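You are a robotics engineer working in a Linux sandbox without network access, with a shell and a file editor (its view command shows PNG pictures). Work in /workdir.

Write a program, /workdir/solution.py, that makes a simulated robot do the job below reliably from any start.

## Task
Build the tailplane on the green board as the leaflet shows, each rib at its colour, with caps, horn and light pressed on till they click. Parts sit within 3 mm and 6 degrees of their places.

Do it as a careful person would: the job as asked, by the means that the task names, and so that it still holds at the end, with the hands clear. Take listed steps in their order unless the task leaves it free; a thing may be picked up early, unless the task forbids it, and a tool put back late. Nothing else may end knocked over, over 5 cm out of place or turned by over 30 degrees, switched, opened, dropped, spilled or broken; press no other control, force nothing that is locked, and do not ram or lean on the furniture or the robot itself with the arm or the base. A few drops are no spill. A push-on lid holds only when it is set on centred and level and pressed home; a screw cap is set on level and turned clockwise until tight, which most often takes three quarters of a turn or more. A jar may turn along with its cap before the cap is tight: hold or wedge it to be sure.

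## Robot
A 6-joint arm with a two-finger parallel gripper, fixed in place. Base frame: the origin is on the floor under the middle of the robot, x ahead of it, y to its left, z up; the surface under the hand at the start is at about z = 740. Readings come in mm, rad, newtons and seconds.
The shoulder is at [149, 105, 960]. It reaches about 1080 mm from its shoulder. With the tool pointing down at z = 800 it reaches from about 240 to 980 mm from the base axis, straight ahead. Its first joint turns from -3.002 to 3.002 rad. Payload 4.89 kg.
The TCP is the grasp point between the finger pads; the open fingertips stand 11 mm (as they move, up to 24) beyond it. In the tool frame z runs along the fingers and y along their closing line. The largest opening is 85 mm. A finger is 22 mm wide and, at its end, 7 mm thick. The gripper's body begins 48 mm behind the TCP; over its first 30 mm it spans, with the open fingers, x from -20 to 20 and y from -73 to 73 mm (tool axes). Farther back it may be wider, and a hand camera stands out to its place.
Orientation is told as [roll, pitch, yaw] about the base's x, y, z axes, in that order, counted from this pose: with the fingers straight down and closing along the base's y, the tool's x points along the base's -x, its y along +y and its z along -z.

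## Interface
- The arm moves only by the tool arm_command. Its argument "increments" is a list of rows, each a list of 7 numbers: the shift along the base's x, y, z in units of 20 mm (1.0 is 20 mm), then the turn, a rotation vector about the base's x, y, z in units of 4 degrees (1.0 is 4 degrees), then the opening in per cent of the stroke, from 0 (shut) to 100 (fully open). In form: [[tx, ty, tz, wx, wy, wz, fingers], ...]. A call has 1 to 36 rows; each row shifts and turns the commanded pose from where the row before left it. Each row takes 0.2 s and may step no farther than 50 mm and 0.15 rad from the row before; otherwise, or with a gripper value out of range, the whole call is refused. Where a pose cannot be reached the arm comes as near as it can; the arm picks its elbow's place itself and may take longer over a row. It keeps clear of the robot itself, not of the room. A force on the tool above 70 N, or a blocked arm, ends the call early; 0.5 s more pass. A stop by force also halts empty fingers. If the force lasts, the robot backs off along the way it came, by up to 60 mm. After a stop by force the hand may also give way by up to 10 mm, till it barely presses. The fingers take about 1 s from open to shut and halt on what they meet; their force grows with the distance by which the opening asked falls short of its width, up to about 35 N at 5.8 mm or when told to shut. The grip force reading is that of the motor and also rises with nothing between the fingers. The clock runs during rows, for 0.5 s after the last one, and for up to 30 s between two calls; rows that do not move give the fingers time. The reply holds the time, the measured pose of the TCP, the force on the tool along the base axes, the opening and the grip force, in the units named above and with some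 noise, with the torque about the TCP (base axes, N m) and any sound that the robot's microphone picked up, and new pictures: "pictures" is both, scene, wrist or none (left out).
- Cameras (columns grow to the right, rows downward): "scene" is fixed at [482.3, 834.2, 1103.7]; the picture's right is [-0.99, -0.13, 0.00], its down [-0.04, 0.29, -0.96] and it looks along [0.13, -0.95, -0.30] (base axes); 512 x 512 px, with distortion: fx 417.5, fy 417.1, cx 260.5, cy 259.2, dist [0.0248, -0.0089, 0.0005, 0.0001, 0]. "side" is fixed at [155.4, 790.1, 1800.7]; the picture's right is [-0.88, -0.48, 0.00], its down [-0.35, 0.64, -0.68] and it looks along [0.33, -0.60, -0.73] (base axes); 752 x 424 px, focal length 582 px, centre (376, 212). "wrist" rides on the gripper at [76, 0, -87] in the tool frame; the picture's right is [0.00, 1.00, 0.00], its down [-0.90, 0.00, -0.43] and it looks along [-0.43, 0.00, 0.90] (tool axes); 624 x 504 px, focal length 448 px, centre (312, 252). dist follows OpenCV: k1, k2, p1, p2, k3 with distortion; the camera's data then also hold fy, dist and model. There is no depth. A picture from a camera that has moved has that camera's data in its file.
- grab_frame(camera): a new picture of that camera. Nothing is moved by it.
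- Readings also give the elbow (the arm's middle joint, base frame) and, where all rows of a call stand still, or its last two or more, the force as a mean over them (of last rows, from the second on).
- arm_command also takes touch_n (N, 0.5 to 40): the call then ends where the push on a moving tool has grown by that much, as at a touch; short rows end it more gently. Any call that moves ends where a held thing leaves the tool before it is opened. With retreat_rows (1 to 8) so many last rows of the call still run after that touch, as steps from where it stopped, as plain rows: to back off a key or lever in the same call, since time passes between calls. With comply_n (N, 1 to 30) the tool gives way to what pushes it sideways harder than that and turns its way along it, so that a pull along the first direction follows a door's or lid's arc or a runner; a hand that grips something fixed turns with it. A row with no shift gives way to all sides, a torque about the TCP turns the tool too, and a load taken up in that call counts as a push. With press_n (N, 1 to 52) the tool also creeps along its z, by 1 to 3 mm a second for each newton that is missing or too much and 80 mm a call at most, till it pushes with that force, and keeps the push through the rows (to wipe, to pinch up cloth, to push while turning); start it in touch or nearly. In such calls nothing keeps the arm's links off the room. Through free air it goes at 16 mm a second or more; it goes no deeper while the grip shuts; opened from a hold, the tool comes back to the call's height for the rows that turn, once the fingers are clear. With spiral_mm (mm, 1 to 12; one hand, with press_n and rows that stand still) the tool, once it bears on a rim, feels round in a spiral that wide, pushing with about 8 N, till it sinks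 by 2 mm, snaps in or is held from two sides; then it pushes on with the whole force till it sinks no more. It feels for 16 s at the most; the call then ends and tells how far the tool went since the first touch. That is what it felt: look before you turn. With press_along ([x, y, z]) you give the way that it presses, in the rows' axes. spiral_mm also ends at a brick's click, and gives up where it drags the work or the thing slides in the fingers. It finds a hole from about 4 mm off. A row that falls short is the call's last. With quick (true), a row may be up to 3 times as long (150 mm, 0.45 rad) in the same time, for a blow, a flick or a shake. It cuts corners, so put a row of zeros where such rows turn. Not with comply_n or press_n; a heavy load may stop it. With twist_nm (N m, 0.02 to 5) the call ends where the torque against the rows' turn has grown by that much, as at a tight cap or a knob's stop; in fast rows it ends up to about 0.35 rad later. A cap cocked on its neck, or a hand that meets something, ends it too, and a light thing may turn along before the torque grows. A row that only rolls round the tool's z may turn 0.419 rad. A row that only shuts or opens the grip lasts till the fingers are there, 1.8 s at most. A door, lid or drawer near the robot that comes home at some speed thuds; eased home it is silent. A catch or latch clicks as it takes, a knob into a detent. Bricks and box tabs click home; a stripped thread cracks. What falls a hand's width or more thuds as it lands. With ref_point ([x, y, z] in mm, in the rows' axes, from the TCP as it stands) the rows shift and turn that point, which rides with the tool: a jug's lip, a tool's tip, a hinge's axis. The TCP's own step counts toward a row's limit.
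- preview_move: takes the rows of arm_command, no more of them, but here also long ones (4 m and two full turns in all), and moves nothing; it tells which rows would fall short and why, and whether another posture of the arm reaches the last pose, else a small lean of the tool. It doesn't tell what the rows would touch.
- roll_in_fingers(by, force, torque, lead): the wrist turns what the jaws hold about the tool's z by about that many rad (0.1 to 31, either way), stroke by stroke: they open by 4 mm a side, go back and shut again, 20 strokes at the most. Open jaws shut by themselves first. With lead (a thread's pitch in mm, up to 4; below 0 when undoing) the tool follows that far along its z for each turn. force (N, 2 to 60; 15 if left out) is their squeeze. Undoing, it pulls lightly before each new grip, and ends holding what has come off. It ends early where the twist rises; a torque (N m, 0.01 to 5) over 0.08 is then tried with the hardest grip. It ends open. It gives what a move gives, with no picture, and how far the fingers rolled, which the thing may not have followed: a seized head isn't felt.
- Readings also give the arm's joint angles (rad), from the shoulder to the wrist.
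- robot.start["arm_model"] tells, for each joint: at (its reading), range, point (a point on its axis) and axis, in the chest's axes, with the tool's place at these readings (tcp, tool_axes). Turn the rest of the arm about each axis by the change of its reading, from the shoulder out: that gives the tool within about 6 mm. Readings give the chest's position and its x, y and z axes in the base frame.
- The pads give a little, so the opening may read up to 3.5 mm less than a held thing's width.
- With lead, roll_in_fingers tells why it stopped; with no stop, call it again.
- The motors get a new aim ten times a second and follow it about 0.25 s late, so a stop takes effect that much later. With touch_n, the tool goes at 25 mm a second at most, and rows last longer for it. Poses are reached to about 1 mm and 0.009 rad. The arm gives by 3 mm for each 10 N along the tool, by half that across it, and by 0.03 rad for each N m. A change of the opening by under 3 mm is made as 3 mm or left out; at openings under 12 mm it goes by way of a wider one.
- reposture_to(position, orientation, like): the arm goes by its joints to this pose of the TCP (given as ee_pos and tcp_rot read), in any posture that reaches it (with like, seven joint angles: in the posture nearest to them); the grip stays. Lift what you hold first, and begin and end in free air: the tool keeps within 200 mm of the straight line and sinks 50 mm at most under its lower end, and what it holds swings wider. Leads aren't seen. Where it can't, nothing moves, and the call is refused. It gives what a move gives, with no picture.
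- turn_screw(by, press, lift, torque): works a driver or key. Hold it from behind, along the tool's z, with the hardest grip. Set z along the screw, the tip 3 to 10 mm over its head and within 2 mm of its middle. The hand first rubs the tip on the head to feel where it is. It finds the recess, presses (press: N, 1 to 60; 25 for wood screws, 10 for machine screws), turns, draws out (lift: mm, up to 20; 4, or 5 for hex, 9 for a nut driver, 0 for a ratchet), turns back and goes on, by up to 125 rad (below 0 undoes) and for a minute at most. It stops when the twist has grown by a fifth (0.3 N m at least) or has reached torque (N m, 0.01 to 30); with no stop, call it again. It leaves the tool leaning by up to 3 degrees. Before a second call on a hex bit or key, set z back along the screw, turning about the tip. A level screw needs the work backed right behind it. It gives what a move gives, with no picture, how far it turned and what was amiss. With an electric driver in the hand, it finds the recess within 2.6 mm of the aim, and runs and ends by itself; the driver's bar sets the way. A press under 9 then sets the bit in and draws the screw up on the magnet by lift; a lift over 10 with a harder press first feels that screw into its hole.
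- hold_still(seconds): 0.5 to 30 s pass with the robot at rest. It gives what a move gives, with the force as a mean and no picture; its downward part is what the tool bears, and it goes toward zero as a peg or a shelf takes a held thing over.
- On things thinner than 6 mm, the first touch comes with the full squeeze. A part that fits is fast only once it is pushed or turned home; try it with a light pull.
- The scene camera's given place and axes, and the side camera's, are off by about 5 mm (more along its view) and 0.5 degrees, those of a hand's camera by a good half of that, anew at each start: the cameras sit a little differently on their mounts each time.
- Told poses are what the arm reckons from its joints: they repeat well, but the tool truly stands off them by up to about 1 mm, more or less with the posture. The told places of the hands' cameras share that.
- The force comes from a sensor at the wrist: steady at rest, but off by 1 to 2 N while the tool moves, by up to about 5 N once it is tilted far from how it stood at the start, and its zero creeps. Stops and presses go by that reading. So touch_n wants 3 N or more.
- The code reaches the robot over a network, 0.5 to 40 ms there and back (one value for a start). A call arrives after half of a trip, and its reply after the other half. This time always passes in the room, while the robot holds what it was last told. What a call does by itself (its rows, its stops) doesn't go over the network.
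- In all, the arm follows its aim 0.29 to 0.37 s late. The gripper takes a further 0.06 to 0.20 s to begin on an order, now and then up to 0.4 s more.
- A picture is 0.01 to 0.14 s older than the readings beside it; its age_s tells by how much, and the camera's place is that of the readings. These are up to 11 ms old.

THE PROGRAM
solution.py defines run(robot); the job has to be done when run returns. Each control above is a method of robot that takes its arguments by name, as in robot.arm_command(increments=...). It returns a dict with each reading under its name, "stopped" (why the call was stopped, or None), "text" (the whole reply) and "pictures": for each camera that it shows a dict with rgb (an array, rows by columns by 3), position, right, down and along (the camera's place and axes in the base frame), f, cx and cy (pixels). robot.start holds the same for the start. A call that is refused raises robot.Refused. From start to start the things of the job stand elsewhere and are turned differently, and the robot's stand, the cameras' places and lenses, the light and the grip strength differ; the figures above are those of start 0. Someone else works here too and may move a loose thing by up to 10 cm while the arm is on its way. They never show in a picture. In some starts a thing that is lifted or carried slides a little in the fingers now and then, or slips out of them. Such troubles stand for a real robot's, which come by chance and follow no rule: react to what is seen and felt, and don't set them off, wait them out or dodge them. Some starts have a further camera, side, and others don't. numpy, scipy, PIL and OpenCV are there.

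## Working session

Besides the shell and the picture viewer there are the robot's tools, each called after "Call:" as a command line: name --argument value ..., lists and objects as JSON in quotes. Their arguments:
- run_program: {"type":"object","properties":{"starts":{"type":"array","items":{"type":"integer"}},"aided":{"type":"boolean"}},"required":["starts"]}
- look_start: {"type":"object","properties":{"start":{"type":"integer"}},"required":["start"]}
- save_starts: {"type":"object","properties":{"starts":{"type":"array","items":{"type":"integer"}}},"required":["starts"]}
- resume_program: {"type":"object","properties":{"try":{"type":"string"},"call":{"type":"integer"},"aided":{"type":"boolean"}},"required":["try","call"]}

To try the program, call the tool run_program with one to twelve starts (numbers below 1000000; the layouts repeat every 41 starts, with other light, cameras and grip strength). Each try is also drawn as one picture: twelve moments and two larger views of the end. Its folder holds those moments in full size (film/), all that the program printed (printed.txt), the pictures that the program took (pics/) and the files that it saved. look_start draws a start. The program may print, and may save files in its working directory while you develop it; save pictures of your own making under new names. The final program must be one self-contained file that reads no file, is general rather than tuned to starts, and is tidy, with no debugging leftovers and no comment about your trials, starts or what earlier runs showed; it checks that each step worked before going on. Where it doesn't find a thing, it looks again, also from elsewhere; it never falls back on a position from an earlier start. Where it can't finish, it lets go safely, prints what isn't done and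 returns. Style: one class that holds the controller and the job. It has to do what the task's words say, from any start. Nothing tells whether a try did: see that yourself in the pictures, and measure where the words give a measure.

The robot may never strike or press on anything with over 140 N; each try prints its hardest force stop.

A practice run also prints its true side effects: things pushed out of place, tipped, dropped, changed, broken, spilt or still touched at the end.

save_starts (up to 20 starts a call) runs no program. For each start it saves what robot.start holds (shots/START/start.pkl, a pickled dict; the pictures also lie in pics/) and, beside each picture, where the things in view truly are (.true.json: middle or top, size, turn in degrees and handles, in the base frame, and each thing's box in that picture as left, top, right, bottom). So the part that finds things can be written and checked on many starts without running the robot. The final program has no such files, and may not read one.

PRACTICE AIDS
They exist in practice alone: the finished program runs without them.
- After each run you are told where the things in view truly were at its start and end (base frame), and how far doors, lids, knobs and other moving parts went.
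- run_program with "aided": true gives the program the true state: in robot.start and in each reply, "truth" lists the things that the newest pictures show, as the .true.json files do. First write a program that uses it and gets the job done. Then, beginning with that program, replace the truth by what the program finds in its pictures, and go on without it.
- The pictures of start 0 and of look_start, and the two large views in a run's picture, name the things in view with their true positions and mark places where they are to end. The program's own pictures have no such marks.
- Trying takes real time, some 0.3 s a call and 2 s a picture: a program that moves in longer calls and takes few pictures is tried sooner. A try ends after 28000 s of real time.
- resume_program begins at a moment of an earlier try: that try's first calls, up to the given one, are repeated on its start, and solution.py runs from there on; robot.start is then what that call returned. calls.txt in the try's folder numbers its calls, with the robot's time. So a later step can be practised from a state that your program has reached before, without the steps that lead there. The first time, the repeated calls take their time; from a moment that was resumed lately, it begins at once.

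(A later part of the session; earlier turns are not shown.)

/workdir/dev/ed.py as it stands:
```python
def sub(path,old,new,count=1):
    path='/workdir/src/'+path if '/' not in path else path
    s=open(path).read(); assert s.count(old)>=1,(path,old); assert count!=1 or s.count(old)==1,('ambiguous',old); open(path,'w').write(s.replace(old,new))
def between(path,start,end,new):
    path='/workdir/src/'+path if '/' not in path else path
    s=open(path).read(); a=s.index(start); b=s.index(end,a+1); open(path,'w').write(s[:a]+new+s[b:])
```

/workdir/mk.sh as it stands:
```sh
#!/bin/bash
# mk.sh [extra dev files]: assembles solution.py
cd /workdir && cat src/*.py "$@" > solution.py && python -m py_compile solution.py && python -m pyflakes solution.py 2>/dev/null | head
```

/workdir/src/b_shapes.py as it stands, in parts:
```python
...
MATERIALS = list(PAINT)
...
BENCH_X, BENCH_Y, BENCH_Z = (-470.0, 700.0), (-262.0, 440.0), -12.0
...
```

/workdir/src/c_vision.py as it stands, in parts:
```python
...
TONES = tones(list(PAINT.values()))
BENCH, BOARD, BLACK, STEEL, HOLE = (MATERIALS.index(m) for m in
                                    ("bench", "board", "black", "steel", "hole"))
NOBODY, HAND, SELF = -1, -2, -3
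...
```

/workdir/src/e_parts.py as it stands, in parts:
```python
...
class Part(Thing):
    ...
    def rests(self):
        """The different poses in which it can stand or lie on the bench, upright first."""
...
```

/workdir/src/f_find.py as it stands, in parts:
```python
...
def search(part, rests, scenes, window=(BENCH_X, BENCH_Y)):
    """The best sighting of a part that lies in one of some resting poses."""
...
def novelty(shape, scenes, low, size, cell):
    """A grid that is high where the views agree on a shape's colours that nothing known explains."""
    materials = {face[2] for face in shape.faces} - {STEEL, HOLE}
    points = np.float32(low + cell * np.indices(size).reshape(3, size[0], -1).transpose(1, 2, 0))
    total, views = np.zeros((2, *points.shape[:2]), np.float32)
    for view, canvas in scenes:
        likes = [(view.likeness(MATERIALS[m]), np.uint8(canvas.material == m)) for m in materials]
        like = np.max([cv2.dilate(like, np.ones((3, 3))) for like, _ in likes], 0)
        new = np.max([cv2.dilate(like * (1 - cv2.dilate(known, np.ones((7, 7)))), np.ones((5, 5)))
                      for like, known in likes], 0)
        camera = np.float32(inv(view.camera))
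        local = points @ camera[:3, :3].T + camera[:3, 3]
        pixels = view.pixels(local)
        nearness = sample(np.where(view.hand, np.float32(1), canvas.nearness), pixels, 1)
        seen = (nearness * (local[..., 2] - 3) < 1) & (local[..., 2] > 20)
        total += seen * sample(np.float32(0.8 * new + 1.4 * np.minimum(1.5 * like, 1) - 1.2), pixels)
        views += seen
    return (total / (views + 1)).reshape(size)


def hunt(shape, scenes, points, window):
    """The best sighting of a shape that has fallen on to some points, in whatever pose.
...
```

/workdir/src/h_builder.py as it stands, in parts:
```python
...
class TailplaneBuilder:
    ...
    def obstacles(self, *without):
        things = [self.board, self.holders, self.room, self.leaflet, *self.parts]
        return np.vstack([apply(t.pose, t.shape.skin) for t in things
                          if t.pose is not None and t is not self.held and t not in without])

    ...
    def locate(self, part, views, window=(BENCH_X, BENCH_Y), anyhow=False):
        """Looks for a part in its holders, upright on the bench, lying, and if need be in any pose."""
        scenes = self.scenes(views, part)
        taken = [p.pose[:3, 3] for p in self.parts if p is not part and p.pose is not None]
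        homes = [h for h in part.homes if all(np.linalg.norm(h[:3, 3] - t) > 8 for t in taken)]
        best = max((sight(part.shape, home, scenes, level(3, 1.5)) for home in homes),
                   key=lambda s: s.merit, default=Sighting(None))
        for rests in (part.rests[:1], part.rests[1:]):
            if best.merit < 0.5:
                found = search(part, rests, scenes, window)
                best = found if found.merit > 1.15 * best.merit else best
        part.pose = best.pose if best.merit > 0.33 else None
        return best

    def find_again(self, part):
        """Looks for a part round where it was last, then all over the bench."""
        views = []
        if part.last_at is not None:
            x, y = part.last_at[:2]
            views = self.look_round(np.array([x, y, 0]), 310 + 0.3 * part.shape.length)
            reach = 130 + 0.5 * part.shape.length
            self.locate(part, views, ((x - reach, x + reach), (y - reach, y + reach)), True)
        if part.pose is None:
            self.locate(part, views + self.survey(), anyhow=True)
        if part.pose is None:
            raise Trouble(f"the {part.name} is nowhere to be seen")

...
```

```bash
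cd /workdir/dev && for f in ed.py dbg.py e8.py rp.py t16.py t17.py lib.py t9.py t12.py; do echo "### $f"; cat $f; done
```

```text
### ed.py
def sub(path,old,new,count=1):
    path='/workdir/src/'+path if '/' not in path else path
    s=open(path).read(); assert s.count(old)>=1,(path,old); assert count!=1 or s.count(old)==1,('ambiguous',old); open(path,'w').write(s.replace(old,new))
def between(path,start,end,new):
    path='/workdir/src/'+path if '/' not in path else path
    s=open(path).read(); a=s.index(start); b=s.index(end,a+1); open(path,'w').write(s[:a]+new+s[b:])
### dbg.py


# ======================= development logging =======================
import time as _time, pickle as _pickle, traceback as _tb
np.set_printoptions(precision=1,suppress=True,linewidth=220)
_log=open('log.txt','w'); _n=[0]; _tiles=[]; _last=[None]; _fits=[]
def LOG(*a): print(*a,file=_log,flush=True)
class _Robot:
    def __init__(s,r): s.r=r; s.start=r.start; s.Refused=r.Refused
    def __getattr__(s,k):
        f=getattr(s.r,k)
        def g(**kw):
            out=f(**kw); _n[0]+=1; _widths[_n[0]]=out.get('width')
            extra=[l for l in out['text'].split('\n') if not l.startswith(('time','ee_pos','tcp_rot','force','mean force','ft_torque','width','grasp_force','joint','elbow','chest','wrist','stopped in row')) and l.strip()]
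            if out['stopped'] or (extra and k!='grab_frame') or 'press_n' in kw or (_inlower[0] and ('touch_n' in kw or _inlower[0]>1)):
                if _inlower[0]: _inlower[0]=2
                b=_B[0]; R=b.jig[:3,:3].T; t=apply(inv(b.jig),out['ee_pos'])
                LOG('      #%d'%_n[0],{q:v for q,v in kw.items() if q not in('increments','press_along')},'tcp',t,'F',R@out['force'],'T',np.round(100*R@out['ft_torque']),'w',out['width'],(out['stopped'] or '').replace('the force on the tool changed by as much as was asked','touch').replace('; the commanded pose now lies on the row\'s line, as far along as the tool got','')[:150],' | '.join(extra)[:260])
            return out
        return g
_inlower=[0]; _B=[None]; _widths={}
_align=align
def align(*a,**k):
    _last[0]=m=_align(*a,**k); _fits.append(m); del _fits[:-8]; return m
def _tile(label,m=None):
    m=m or _last[0]
    for o in m.outlines[:1]:
        im=np.clip(255*(o.view.rgb[...,::-1]/255.)**0.77,0,255).astype(np.uint8)
        a=np.maximum(o.pixels.min(0)-30,0).astype(int); b=(o.pixels.max(0)+30).astype(int); im=im[a[1]:b[1],a[0]:b[0]]
        z=min(3,420/max(im.shape[:2])); im=cv2.resize(im,None,fx=z,fy=z,interpolation=cv2.INTER_CUBIC)
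        for p in o.pixels: cv2.circle(im,tuple(np.round(((p-a+0.5)*z-0.5)*16).astype(int).tolist()),10,(255,0,255),-1,cv2.LINE_AA,4)
        im=np.pad(im,((16,0),(0,max(0,150-im.shape[1])),(0,0))); cv2.putText(im,'%d %s'%(_n[0],label),(1,12),0,0.42,(255,255,255),1,cv2.LINE_AA)
        import os; os.makedirs('fits',exist_ok=True); cv2.imwrite('fits/%03d_%s.jpg'%(_n[0],label.replace(' ','_')),im,[1,92])
def _wrap(name,after,before=None):
    f=getattr(TailplaneBuilder,name,None)
    if f is None: return
    def g(self,*a,**k):
        ctx=before(self,*a,**k) if before else None; t0=_time.process_time()
        try: r=f(self,*a,**k)
        except Trouble as e:
            LOG('   !! #%d %s: %s'%(_n[0],name,e))
            if name in('confirm','gauge') and _last[0]: _tile('FAIL '+name); LOG('      support %.2f colour %.2f'%(_last[0].support,colour_share(_last[0].outlines)))
            raise
        after(self,r,ctx,_time.process_time()-t0,*a,**k); return r
    setattr(TailplaneBuilder,name,g)
def _state(b):
    _pickle.dump(dict(jig=b.jig,gains=b.gains,mount=b.mount,err=b.mount_error,leaflet=b.leaflet.pose,parts=[(p.pose,p.placed) for p in b.parts]),open('state%03d.pkl'%_n[0],'wb'))
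def _q(): return 'sup %.2f col %.2f'%(_last[0].support,colour_share(_last[0].outlines))
def _plan(b,p,c,t,part,*a):
    LOG('   plan cost %.1f w %.0f open %.0f tip'%(p.cost,p.grip.width,p.opening),apply(p.hold,Z*fingertip(p.grip.width)),'lean %.0f %.0f'%(lean(part.pose@p.grasp),lean(p.goal@p.hold)),'skew' if not np.allclose(p.hold,p.grasp) else '','goal',untwist(p.goal),'%.1fs'%t)
_wrap('next_carry',_plan)
_wrap('calibrate',lambda b,r,c,t,v:LOG('calibrated',untwist(b.jig),untwist(b.mount_error),'%.2f'%r.support))
_wrap('locate',lambda b,r,c,t,p,*a,**k:LOG('   #%d locate %-17s sup %.2f col %.2f'%(_n[0],p.name,r.support,r.colour),None if r.pose is None else untwist(r.pose),'%.0fs'%t))
_wrap('confirm',lambda b,r,c,t,p,*a:(LOG('   #%d confirm'%_n[0],_q(),difference(c,p.pose)),_tile('confirm '+p.name)),lambda b,p,*a:p.pose)
_wrap('gauge',lambda b,r,c,t,*a:(LOG('   #%d gauge'%_n[0],'sup %.2f col %.2f'%(r.support,colour_share(r.outlines)),r.x,'+-',r.spread,'w',b.reply['width'],'%.1fs'%t),_tile('gauge '+b.held.name,r)))
_wrap('offset_seen',lambda b,r,c,t,th,v:(LOG('   offset',th.name,_q(),difference(th.pose,r@th.pose)),th is b.board or _tile('offset '+th.name)))
def _insp(b,r,c,t,p,v):
    s=min((p.seat@pose(yaw=y) for y in p.turns),key=lambda s:p.shape.distance(s,p.pose))
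    if r>1.5 or p.step==max(q.step for q in b.parts if q.placed or q is p):
        LOG('   #%d misfit %-16s %.1f'%(_n[0],p.name,r),difference(s,p.pose),len(v),'!!' if r>2.5 else '')
_wrap('misfit',_insp)
_wrap('check',lambda b,r,c,t,*a:(LOG('   check %.0fs'%t),_state(b)))
_wrap('find_again',lambda *a:None,lambda b,p:(LOG('   find_again',p.name,p.last_at),_state(b)))
_wrap('follow',lambda *a,**k:None); _wrap('put',lambda *a,**k:None); _wrap('set_aside',lambda *a,**k:LOG('   set aside'))
_wrap('lower',lambda b,r,c,t,g,d,*a:(LOG('   lower drop %.0f short'%d,np.round(r,1),'off',difference(g,b.tool@b.in_hand)),_inlower.__setitem__(0,0)),lambda *a:_inlower.__setitem__(0,1))
_wrap('take',lambda b,r,c,t,p:LOG('   #%d took w %.1f'%(_n[0],b.reply['width'])),lambda b,p:(LOG('== %s (after #%d, t=%.0f)'%(p.name,_n[0],b.reply['time'])),_state(b)))
for _k in('push','tamp','feel_in'): _wrap(_k,lambda b,r,c,t,*a,_k=_k,**k:LOG('   #%d %s'%(_n[0],_k),a[-1],'clicked',b.clicked))
_run=run
def run(robot):
    _pickle.dump(robot.start,open('start.pkl','wb')); r=_Robot(robot); _init=TailplaneBuilder.__init__
    def init(self,*a): _B[0]=self; _init(self,*a)
    TailplaneBuilder.__init__=init
    try: _run(r)
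    except Exception: LOG(_tb.format_exc()); raise
    finally: LOG('end #%d cpu %.0f'%(_n[0],_time.process_time())); _state(_B[0]); _pickle.dump(_widths,open('widths.pkl','wb'))
### e8.py

# drops parts on purpose, without picking them up again
import random as _random
def _drop(b,plan,share):
    part=b.held; hover=b.raised(plan.goal@inv(b.in_hand)); path=b.route(hover)
    poses=[b.aim]
    for g in path:
        s=poses[-1]; c=difference(s,g); n=int(max(np.linalg.norm(c[:3])/40,np.linalg.norm(c[3:])/7.5))+1
        poses+=[moved(s,c*(i+1)/n) for i in range(n)]
    k=max(2,int(share*(len(poses)-1))); poses=(poses+[poses[-1]]*3)[max(0,k+3-36):k+4]
    if np.linalg.norm((poses[0]-b.aim)[:3,3])>1: b.follow([poses[0]])
    ch=[difference(b.jig@p,b.jig@q) for p,q in zip(poses,poses[1:])]
    rows=[[*c[:3]/20,*c[3:]/4,0.0 if i<len(ch)-4 else min(100,(b.reply['width']+14)/0.85)] for i,c in enumerate(ch)]
    b.opening=rows[-1][-1]*0.85; b.read(b.robot.arm_command(increments=np.array(rows).tolist())); b.aim=poses[-1]
    b.held=None; part.lose(poses[-3]@b.in_hand); LOG('   FORCED DROP',part.name,'%.2f'%share,part.last_at)
def _build(b):
    b.prepare(); rng=_random.Random(int(b.robot.start['ee_pos'][0]*10)); x=b.jig[0,3]
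    K=0 if x<730 else 5 if x<800 else 13
    for p in b.parts[:K]: b.mount_part(p)
    rest=b.parts[K:]; rng.shuffle(rest); ribs=0
    for p in rest:
        ribs+='rib' in p.name
        if 'rib' in p.name and ribs>3: continue
        try:
            plan=b.take(p); _drop(b,plan,rng.choice([0.1,0.3,0.6,0.8,0.9,1.0]))
        except Trouble as e:
            if b.held: b.held=None; b.set_opening(60)
            b.rise(); continue
        _state(b); n=_n[0]
        b.look_round(np.r_[p.last_at[:2],0],310+0.3*p.shape.length)
        print(repr((p.name,n,_n[0],p.last_at.round().tolist())),file=open('drops.txt','a'))
TailplaneBuilder.build=_build
### rp.py
"""replay helper: a builder at call n of a run"""
from lib import *
import json,re,os
class Fake:
    def __init__(s,start): s.start=start
    def grab_frame(s,camera): return {'pictures':{'wrist':s.pic}}
def picture(run,n):
    calls=[int(l.split()[0]) for l in open(run+'/calls.txt') if 'grab_frame' in l]
    n=sorted(int(os.path.basename(f)[:3]) for f in glob.glob(run+'/pics/*_wrist.png'))[1:][calls.index(n)]
    j=json.load(open(f'{run}/pics/{n:03d}_wrist.json')); j=j.get('camera',j) if isinstance(j.get('camera'),dict) else j
    j['rgb']=cv2.imread(f'{run}/pics/{n:03d}_wrist.png')[...,::-1].copy(); return j
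def at(tag,n,width=None):
    run=glob.glob(f'/workdir/runs/{tag}*')[0]; s=int(run.split('start')[-1])
    f=f'{run}/start.pkl' if os.path.exists(f'{run}/start.pkl') else f'/workdir/shots/{s}/start.pkl'
    b=TailplaneBuilder(Fake(pickle.load(open(f,'rb')))); b.run=run
    st=pickle.load(open([f for f in sorted(glob.glob(run+'/state*.pkl')) if int(f[-7:-4])<=n][-1],'rb'))
    b.jig,b.gains,b.mount,b.mount_error,b.leaflet.pose=st['jig'],st['gains'],st['mount'],st['err'],st['leaflet']; b.room.pose=np.eye(4)
    for p,(q,ok) in zip(b.parts,st['parts']): p.pose,p.placed=q,ok
    b.P={p.name:p for p in b.parts}
    return b
def shot(b,n,width=None):
    b.robot.pic=picture(b.run,n)
    if width is None: width=[w for k,w in pickle.load(open(b.run+'/widths.pkl','rb')).items() if k<=n and w is not None][-1]
    b.reply={'width':width}; v=b.take_view(); b.tool=b.aim=inv(b.jig)@v.told@inv(b.mount); return v
### t16.py
from rp import *
import sys
def drops(tag):
    run=glob.glob(f'/workdir/runs/{tag}*')[0]
    calls=[int(l.split()[0]) for l in open(run+'/calls.txt') if 'grab_frame' in l]
    return [(name,a,[c for c in calls if a<c<=b],at_) for name,a,b,at_ in map(eval,open(run+'/drops.txt'))]
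if __name__=='__main__':
    ims=[]
    for tag in sys.argv[1:]:
        for name,a,cs,at_ in drops(tag):
            b=at(tag,a); v=shot(b,cs[1]); im=small(v,0.5).copy(); cv2.putText(im,f'{name} {len(cs)}',(2,14),0,0.5,(255,255,255),1,cv2.LINE_AA); ims.append(im)
    sheet(ims,1600)
### t17.py
from t16 import *
import re
def outl(b,p,q,vs):
    return [overlay(v,[Outline(v,p.shape,inv(v.camera)@q,c)],zoom=1.5 if p.shape.length<200 else 1,pad=20) for v,c in b.scenes(vs,p)]
pat=sys.argv[1]; ims=[]
for tag in sys.argv[2:]:
    cf=f'/workdir/dev/hunt_{tag}.pkl'; known=pickle.load(open(cf,'rb')) if os.path.exists(cf) else {}
    done=[]
    for name,a,cs,at_ in drops(tag):
        b=at(tag,a); p=b.P[name]
        for k in done:
            if known.get(k) is not None: b.P[k].pose=known[k]
        done.append(name)
        if not re.search(pat,name): continue
        vs=[shot(b,c) for c in cs]; t0=time.time(); r=130+0.5*p.shape.length
        w=((max(at_[0]-r,BENCH_X[0]),at_[0]+r),(max(at_[1]-r,BENCH_Y[0]),at_[1]+r))
        s=hunt(p.shape,b.scenes(vs,p),b.obstacles(p),w); known[name]=s.pose if s.merit>0.3 else None
        if s.pose is None: print(tag,name,'NONE'); continue
        print('%s %-17s sup %.2f col %.2f'%(tag[4:],name,s.support,s.colour),apply(s.pose,p.shape.middle).round(),'up',s.pose[2,:3].round(2),'%.0fs'%(time.time()-t0),flush=True)
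        o=[i for i in outl(b,p,s.pose,vs) if i.size<600000][:2]
        if o: cv2.putText(o[0],name,(2,14),0,0.45,(255,255,255),1,cv2.LINE_AA)
        ims+=o
        pickle.dump(known,open(cf,'wb'))
sheet(ims,1600,'/tmp/m_%s.png'%sys.argv[2])
### lib.py
import glob,pickle,time
exec(''.join(open(f).read() for f in sorted(glob.glob('/workdir/src/*.py'))))
def overlay(view,items,zoom=2,crop=True,gain=1.3,pad=25):
    im=np.clip(255*(view.rgb[...,::-1]/255.)**(1/gain),0,255).astype(np.uint8)
    im=cv2.resize(im,None,fx=zoom,fy=zoom,interpolation=cv2.INTER_CUBIC); allp=[]
    for o in items:
        for p,d in zip(o.pixels,o.distinct):
            q=(p+0.5)*zoom-0.5; allp.append(q)
            cv2.circle(im,tuple(np.round(q*16).astype(int).tolist()),12,(255,0,255) if d else (255,128,0),-1,cv2.LINE_AA,4)
    if crop and allp:
        a=np.maximum(np.min(allp,0)-pad,0).astype(int); b=(np.max(allp,0)+pad).astype(int); im=im[a[1]:b[1],a[0]:b[0]]
    return im[::-1,::-1].copy()
def sheet(ims,width=1800,name='/tmp/m.png'):
    rows=[[]]
    for i in ims:
        if rows[-1] and sum(j.shape[1]+3 for j in rows[-1])+i.shape[1]>width: rows.append([])
        rows[-1].append(i)
    R=[]
    for r in rows:
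        h=max(i.shape[0] for i in r); R.append(np.hstack([np.pad(i,((0,h-i.shape[0]+3),(0,3),(0,0))) for i in r]))
    w=max(r.shape[1] for r in R)
    cv2.imwrite(name,np.vstack([np.pad(r,((0,0),(0,w-r.shape[1]),(0,0))) for r in R]))
np.set_printoptions(precision=2,suppress=True,linewidth=150)
def load(path):
    d=pickle.load(open(path,'rb')); vs=[]
    for q in d['views']:
        v=View.__new__(View); v.__dict__.update(q); v.balance(d['gains']); vs.append(v)
    d['views']=vs; return d
def small(v,f=0.6):
    im=v.rgb[...,::-1].copy(); im[v.hand]//=2
    return cv2.resize(im,None,fx=f,fy=f,interpolation=cv2.INTER_AREA)[::-1,::-1]
### t9.py
from t8 import *
import sys
def show(b,p,pl,t0):
    if pl.grip is None: print('%-17s NO PLAN %.1fs'%(p.name,time.time()-t0),untwist(p.pose)); return
    st=Site(p.shape,pl.goal,b.obstacles(p),b.shoulder,RELEASE_MARGINS,p.drop*pl.seating).stances((pl.goal@pl.hold)[None],pl.grip.width)
    tip=apply(pl.hold,Z*fingertip(pl.grip.width))
    print('%-17s cost %.1f w %.0f open %.0f tip'%(p.name,pl.cost,pl.grip.width,pl.opening),tip,'cam',pl.hold[:3,0].round(1),'lean %.0f %.0f'%(lean(p.pose@pl.grasp),lean(pl.goal@pl.hold)),'roll %.0f %.0f'%(Posture(p.pose@pl.grasp,b.shoulder).roll,Posture(pl.goal@pl.hold,b.shoulder).roll),'rel %.0f drop %.1f c %.1f  %.1fs'%(st[1][0],st[2][0],st[0][0],time.time()-t0))
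def detected(s):
    import os
    f=f'/workdir/dev/det{s}.pkl'; d=load(f'/workdir/runs/008_start{s}/views.pkl'); b=builder(s,d)
    if not os.path.exists(f):
        vs=d['views']; b.leaflet.pose=spot_leaflet(b.leaflet.shape,b.scenes(vs)).pose
        for p in sorted(b.parts,key=lambda p:p.name=="root block"): b.locate(p,vs)
        pickle.dump([t.pose for t in [b.leaflet]+b.parts],open(f,'wb'))
    for t,q in zip([b.leaflet]+b.parts,pickle.load(open(f,'rb'))): t.pose=q
    return b
if __name__=='__main__':
  for s in map(int,sys.argv[1:]):
    b=detected(s); print('==',s)
    for p in b.parts:
        t0=time.time(); pl=plan_carry(p,p.pose,p.seat,b.obstacles(p),b.shoulder)
        if pl.grip is None: pl=plan_carry(p,p.pose,p.seat,b.obstacles(p),b.shoulder,True)
        show(b,p,pl,t0)
        if p.name=='horn':
            t0=time.time(); show(b,p,plan_carry(p,p.pose,p.homes[0],b.obstacles(p),b.shoulder),t0)
        p.pose=p.seat
### t12.py
from t9 import *
import sys
_pc=plan_carry; cnt=[0]
def plan_carry2(*a,**k): cnt[0]+=1; return _pc(*a,**k)
plan_chain.__globals__['plan_carry']=plan_carry2
def chain(b,p):
    for k in range(5):
        t0=time.time(); cnt[0]=0
        try: pl=b.next_carry(p)
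        except Trouble as e: print(e,'%.0fs'%(time.time()-t0),cnt,untwist(p.pose)); return
        show(b,p,pl,t0); print('      goal',untwist(pl.goal).round(),cnt,'skew' if not np.allclose(pl.hold,pl.grasp) else '')
        if pl.seating: return
        p.pose=pl.goal
if __name__=='__main__':
  for s in (0,1,8):
    b=detected(s)
    for p in b.parts:
        if p.name in('horn','root block'): print(s,untwist(p.pose).round()); chain(b,p)
        p.pose=p.seat
```

```bash
cd /workdir/dev && python - <<'E'
from ed import *
sub('c_vision.py','''BENCH, BOARD, BLACK, STEEL, HOLE = (MATERIALS.index(m) for m in
                                    ("bench", "board", "black", "steel", "hole"))''','''BENCH, BOARD, BLACK, STEEL, HOLE, INK = (MATERIALS.index(m) for m in
                                         ("bench", "board", "black", "steel", "hole", "ink"))''')
sub('f_find.py',"materials = {face[2] for face in shape.faces} - {STEEL, HOLE}","materials = {face[2] for face in shape.faces} - {STEEL, HOLE, INK}")
E
cat ../runs/015_start*/drops.txt; (timeout 550 python t17.py . 015_start4 > /tmp/o4.txt 2>&1 &) ; timeout 550 python t17.py 'black|cap' 015_start10; sleep 60; cat /tmp/o4.txt
```

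```text
('black rib', 111, 119, [-274.0, -64.0, 97.0])
('light', 133, 141, [211.0, -1.0, 89.0])
('root block', 149, 157, [-180.0, 40.0, 97.0])
('root cap', 165, 173, [207.0, -171.0, 88.0])
('horn', 181, 189, [331.0, -194.0, 100.0])
('leading edge rod', 197, 205, [-0.0, 84.0, 86.0])
('tip bracket', 213, 222, [94.0, -52.0, 94.0])
('elevator', 231, 237, [465.0, 103.0, 87.0])
('front stringer', 245, 254, [-0.0, 35.0, 85.0])
('tip cap', 262, 270, [102.0, -85.0, 88.0])
('root bracket', 278, 286, [-192.0, -142.0, 94.0])
('rear stringer', 294, 302, [261.0, 13.0, 85.0])
('white rib', 311, 319, [-41.0, -15.0, 97.0])
('blue rib', 328, 336, [26.0, 19.0, 97.0])
('front stringer', 218, 224, [134.0, 79.0, 85.0])
('rear stringer', 232, 240, [31.0, -33.0, 86.0])
('root cap', 248, 256, [185.0, -159.0, 88.0])
('tip cap', 264, 272, [102.0, -85.0, 88.0])
('horn', 280, 288, [263.0, -160.0, 100.0])
('leading edge rod', 296, 302, [169.0, 96.0, 76.0])
('light', 310, 316, [445.0, -16.0, 89.0])
('red rib', 37, 45, [-128.0, 26.0, 97.0])
('tip bracket', 54, 62, [102.0, -62.0, 94.0])
('root cap', 70, 78, [-102.0, -85.0, 88.0])
('elevator', 86, 94, [57.0, -49.0, 86.0])
('root block', 103, 111, [-341.0, 124.0, 97.0])
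('horn', 120, 128, [262.0, -226.0, 87.0])
('green rib', 137, 145, [-351.0, -76.0, 97.0])
('light', 154, 162, [178.0, 8.0, 89.0])
('tip block', 178, 186, [76.0, 56.0, 100.0])
('hinge spar', 196, 204, [-0.0, -35.0, 94.0])
('root bracket', 221, 230, [-236.0, 81.0, 94.0])
('main spar', 241, 249, [0.0, 35.0, 94.0])
('leading edge rod', 257, 265, [361.0, 3.0, 86.0])
('front stringer', 273, 281, [205.0, 29.0, 85.0])
('rear stringer', 291, 299, [13.0, -29.0, 85.0])
start10 black rib         sup 0.16 col 0.06 [-498. -155.   35.] up [-0.42 -0.85  0.33] 7s
start10 root cap          sup 0.90 col 1.00 [ 234. -189.   -4.] up [-0.   -0.03  1.  ] 3s
start10 tip cap           sup 0.09 col 1.00 [ 13. -20.  10.] up [0.32 0.85 0.41] 6s
start4 front stringer    sup 0.63 col 1.00 [135.  91.  23.] up [-0.2  -0.48  0.86] 12s
start4 rear stringer     sup 0.67 col 1.00 [ 52. -48.  42.] up [-0.06 -0.72 -0.69] 8s
start4 root cap          sup 0.16 col 1.00 [165. -70.  10.] up [-0.73 -0.43  0.52] 6s
start4 tip cap           sup 0.07 col 1.00 [109.  37.   8.] up [-0.71  0.7  -0.1 ] 4s
start4 horn              sup 0.41 col 1.00 [ 221. -185.   -2.] up [-0.77 -0.58 -0.28] 6s
start4 leading edge rod  sup 0.72 col 1.00 [171. 104.  24.] up [-0.22 -0.93  0.31] 9s
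start4 light             sup 0.87 col 1.00 [554. -87.  -4.] up [-0.33 -0.94 -0.03] 4s
```

View /tmp/m_015_start9.png

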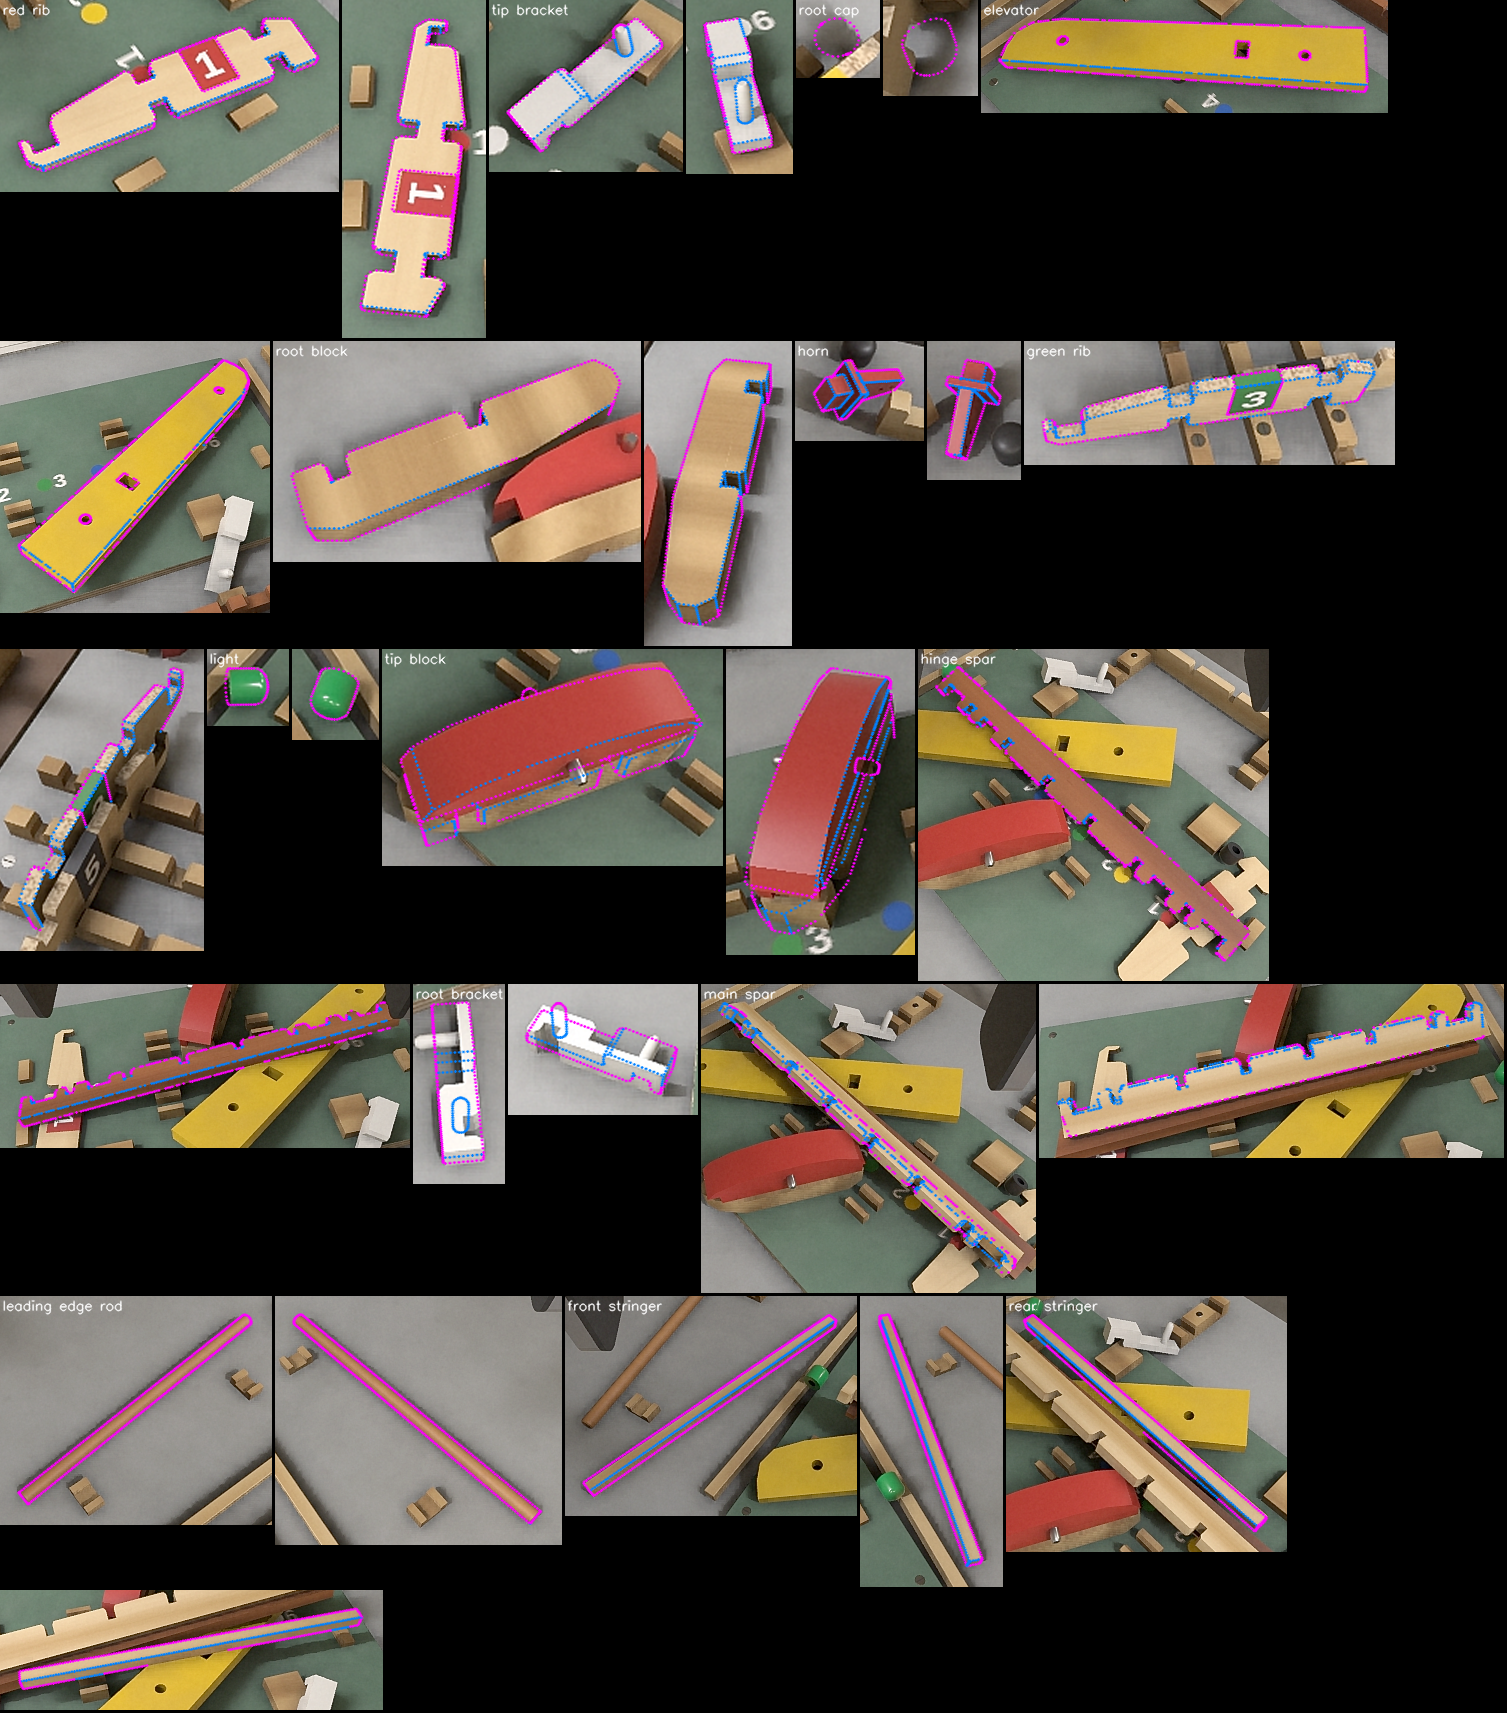

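```bash
cd /workdir/dev && python - <<'E'
from ed import *
between('h_builder.py','        for rests in (part.rests[:1], part.rests[1:]):','    def find_again','''        for rests, lead in ((part.rests[:1], 1.15), (part.rests[1:], 1.15 if anyhow else 1.4)):
            if best.merit < (0.7 if anyhow else 0.5):
                found = search(part, rests, scenes, window)
                best = found if found.merit > lead * best.merit else best
        if anyhow and best.merit < 0.7:
            found = hunt(part.shape, scenes, self.obstacles(part), window)
            best = found if found.merit > 1.1 * best.merit else best
        part.pose = best.pose if best.merit > 0.33 else None
        return best

''')
sub('h_builder.py','''            reach = 130 + 0.5 * part.shape.length
            self.locate(part, views, ((x - reach, x + reach), (y - reach, y + reach)), True)''','''            reach = (130 + 0.5 * part.shape.length) * np.array([-1, 1])
            self.locate(part, views, (np.clip(x + reach, *BENCH_X), np.clip(y + reach, *BENCH_Y)), True)''')
E
cd .. && ./mk.sh dev/dbg.py
```

```text
(no output)
```

Call:
run_program --starts '[2,4,0]'

```text
start 2: the program ran to its end; ended at 625 s after 231 calls; force stops 0; side effects: none; picture: runs/016_start2/film.png
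truly, at the start (base frame, mm): main spar middle [545.0, -100.0, 758.0], turned -90.0 degrees; hinge spar middle [589.0, -100.0, 758.0], turned -90.0 degrees; red rib middle [626.0, 254.0, 761.0], turned -90.0 degrees; yellow rib middle [624.0, 143.0, 761.0], turned -90.0 degrees; green rib middle [621.0, 328.0, 761.0], turned -90.0 degrees; blue rib middle [619.0, 217.0, 761.0], turned -90.0 degrees; black rib middle [616.0, 291.0, 761.0], turned -90.0 degrees; white rib middle [614.0, 180.0, 761.0], turned -90.0 degrees; root block middle [874.0, 210.0, 757.0], turned -76.0 degrees; tip block middle [863.0, 317.0, 760.0], turned -84.0 degrees; hinge bracket middle [753.0, 203.0, 754.0], turned 177.0 degrees; hinge bracket middle [823.0, 125.0, 754.0], turned -100.0 degrees; elevator middle [784.0, -520.0, 746.0], turned 1.0 degrees; stringer middle [753.0, -352.0, 745.0], turned -168.0 degrees; stringer middle [773.0, -619.0, 745.0], turned -167.0 degrees; leading edge rod middle [746.0, -432.0, 750.0], turned 0.0 degrees
truly, at the end (base frame, mm): main spar middle [790.0, -100.0, 766.0], turned -90.0 degrees; hinge spar middle [720.0, -100.0, 766.0], turned -90.0 degrees; red rib middle [781.0, 28.0, 775.0], turned -90.0 degrees; yellow rib middle [779.0, -24.0, 775.0], turned -90.0 degrees; green rib middle [777.0, -75.0, 775.0], turned -90.0 degrees; blue rib middle [774.0, -125.0, 775.0], turned -90.0 degrees; black rib middle [771.0, -176.0, 775.0], turned -90.0 degrees; white rib middle [635.0, 177.0, 757.0], turned -20.0 degrees; root block middle [874.0, 210.0, 757.0], turned -76.0 degrees; tip block middle [863.0, 317.0, 760.0], turned -84.0 degrees; hinge bracket middle [753.0, 203.0, 754.0], turned 177.0 degrees; hinge bracket middle [823.0, 125.0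, 754.0], turned -100.0 degrees; elevator middle [784.0, -520.0, 746.0], turned 1.0 degrees; stringer middle [753.0, -352.0, 745.0], turned -168.0 degrees; stringer middle [773.0, -619.0, 745.0], turned -167.0 degrees; leading edge rod middle [746.0, -432.0, 750.0], turned 0.0 degrees
Trouble: the white rib slipped out of the fingers.
Trouble: the white rib slipped out of the fingers.
Trouble: the white rib is nowhere to be seen.
Trouble: there is no way to grip the white rib.
Trouble: there is no way to grip the white rib.
Trouble: there is no way to grip the white rib.
Trouble: there is no way to grip the white rib.
Trouble: there is no way to grip the white rib.
Trouble: there is no way to grip the white rib.
Trouble: there is no way to grip the white rib.
Trouble: there is no way to grip the white rib.
Trouble: there is no way to grip the white rib.
Trouble: there is no way to grip the white rib.
Trouble: there is no way to grip the white rib.
Trouble: there is no way to grip the white rib.
Stopped: step 3 of the leaflet could not be finished.
Not in place: white rib, root block, tip block, root bracket, tip bracket, elevator, root cap, tip cap, front stringer, rear stringer, leading edge rod, light, horn.

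start 4: the program ran to its end; ended at 830 s after 416 calls; force stops 0; side effects: none; picture: runs/016_start4/film.png
truly, at the start (base frame, mm): main spar middle [595.0, -150.0, 758.0], turned -90.0 degrees; hinge spar middle [639.0, -150.0, 758.0], turned -90.0 degrees; red rib middle [676.0, 204.0, 761.0], turned -90.0 degrees; yellow rib middle [674.0, 93.0, 761.0], turned -90.0 degrees; green rib middle [671.0, 278.0, 761.0], turned -90.0 degrees; blue rib middle [669.0, 167.0, 761.0], turned -90.0 degrees; black rib middle [666.0, 241.0, 761.0], turned -90.0 degrees; white rib middle [664.0, 130.0, 761.0], turned -90.0 degrees; root block middle [884.0, 169.0, 757.0], turned -89.0 degrees; tip block middle [848.0, 245.0, 760.0], turned -83.0 degrees; hinge bracket middle [900.0, 106.0, 754.0], turned -41.0 degrees; hinge bracket middle [943.0, -2.0, 754.0], turned -6.0 degrees; elevator middle [728.0, -563.0, 746.0], turned -2.0 degrees; stringer middle [797.0, -373.0, 745.0], turned -4.0 degrees; stringer middle [836.0, -431.0, 745.0], turned 8.0 degrees; leading edge rod middle [790.0, -481.0, 750.0], turned 0.0 degrees
truly, at the end (base frame, mm): main spar middle [840.0, -150.0, 766.0], turned -90.0 degrees; hinge spar middle [770.0, -150.0, 766.0], turned -90.0 degrees; red rib middle [832.0, -23.0, 775.0], turned -90.0 degrees; yellow rib middle [829.0, -74.0, 775.0], turned -90.0 degrees; green rib middle [827.0, -124.0, 775.0], turned -90.0 degrees; blue rib middle [824.0, -176.0, 775.0], turned -90.0 degrees; black rib middle [822.0, -227.0, 775.0], turned -90.0 degrees; white rib middle [819.0, -278.0, 775.0], turned -90.0 degrees; root block middle [833.0, 0.0, 775.0], turned -90.0 degrees; tip block middle [818.0, -317.0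, 778.0], turned -90.0 degrees; hinge bracket middle [743.0, -48.0, 776.0], turned -90.0 degrees; hinge bracket middle [744.0, -252.0, 776.0], turned -90.0 degrees; elevator middle [716.0, -150.0, 774.0], turned -90.0 degrees; stringer middle [770.0, -150.0, 788.0], turned -90.0 degrees; stringer middle [841.0, -151.0, 787.0], turned -90.0 degrees; leading edge rod middle [890.0, -148.0, 772.0], turned -96.0 degrees
The tailplane is built.

start 0: the program ran to its end; ended at 1538 s after 624 calls; force stops 0; side effects: none; picture: runs/016_start0/film.png
truly, at the start (base frame, mm): main spar middle [495.0, -100.0, 758.0], turned -90.0 degrees; hinge spar middle [539.0, -100.0, 758.0], turned -90.0 degrees; red rib middle [576.0, 254.0, 761.0], turned -90.0 degrees; yellow rib middle [574.0, 143.0, 761.0], turned -90.0 degrees; green rib middle [571.0, 328.0, 761.0], turned -90.0 degrees; blue rib middle [569.0, 217.0, 761.0], turned -90.0 degrees; black rib middle [566.0, 291.0, 761.0], turned -90.0 degrees; white rib middle [564.0, 180.0, 761.0], turned -90.0 degrees; root block middle [845.0, 229.0, 757.0], turned 80.0 degrees; tip block middle [789.0, 313.0, 760.0], turned -81.0 degrees; hinge bracket middle [703.0, 205.0, 754.0], turned -73.0 degrees; hinge bracket middle [820.0, 139.0, 754.0], turned -97.0 degrees; elevator middle [667.0, -510.0, 746.0], turned 1.0 degrees; stringer middle [707.0, -336.0, 745.0], turned 10.0 degrees; stringer middle [702.0, -396.0, 745.0], turned -2.0 degrees; leading edge rod middle [690.0, -431.0, 750.0], turned 0.0 degrees
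truly, at the end (base frame, mm): main spar middle [740.0, -100.0, 766.0], turned -90.0 degrees; hinge spar middle [670.0, -100.0, 766.0], turned -90.0 degrees; red rib middle [731.0, 28.0, 775.0], turned -90.0 degrees; yellow rib middle [729.0, -24.0, 775.0], turned -90.0 degrees; green rib middle [727.0, -75.0, 775.0], turned -90.0 degrees; blue rib middle [724.0, -125.0, 775.0], turned -90.0 degrees; black rib middle [721.0, -176.0, 775.0], turned -90.0 degrees; white rib middle [719.0, -227.0, 775.0], turned -90.0 degrees; root block middle [733.0, 51.0, 775.0], turned -90.0 degrees; tip block middle [718.0, -267.0, 778.0], turned -90.0 degrees; hinge bracket middle [665.0, -1.0, 788.0], turned 155.0 degrees; hinge bracket middle [643.0, -202.0, 776.0], turned -90.0 degrees; elevator middle [667.0, -510.0, 746.0], turned 1.0 degrees; stringer middle [707.0, -336.0, 745.0], turned 10.0 degrees; stringer middle [702.0, -396.0, 745.0], turned -2.0 degrees; leading edge rod middle [690.0, -431.0, 750.0], turned 0.0 degrees
Trouble: the root bracket slipped out of the fingers.
Trouble: the root bracket is nowhere to be seen.
Trouble: the root bracket is nowhere to be seen.
Trouble: the root bracket is nowhere to be seen.
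Trouble: the root bracket is nowhere to be seen.
Trouble: the root bracket is nowhere to be seen.
Trouble: the root bracket is nowhere to be seen.
Trouble: the root bracket is nowhere to be seen.
Trouble: the root bracket is nowhere to be seen.
Trouble: the root bracket is nowhere to be seen.
Trouble: the root bracket is nowhere to be seen.
Trouble: the root bracket is nowhere to be seen.
Trouble: the root bracket is nowhere to be seen.
Trouble: the root bracket is nowhere to be seen.
Trouble: the root bracket is nowhere to be seen.
Stopped: step 5 of the leaflet could not be finished.
Not in place: root bracket, elevator, root cap, tip cap, front stringer, rear stringer, leading edge rod, light, horn.
```

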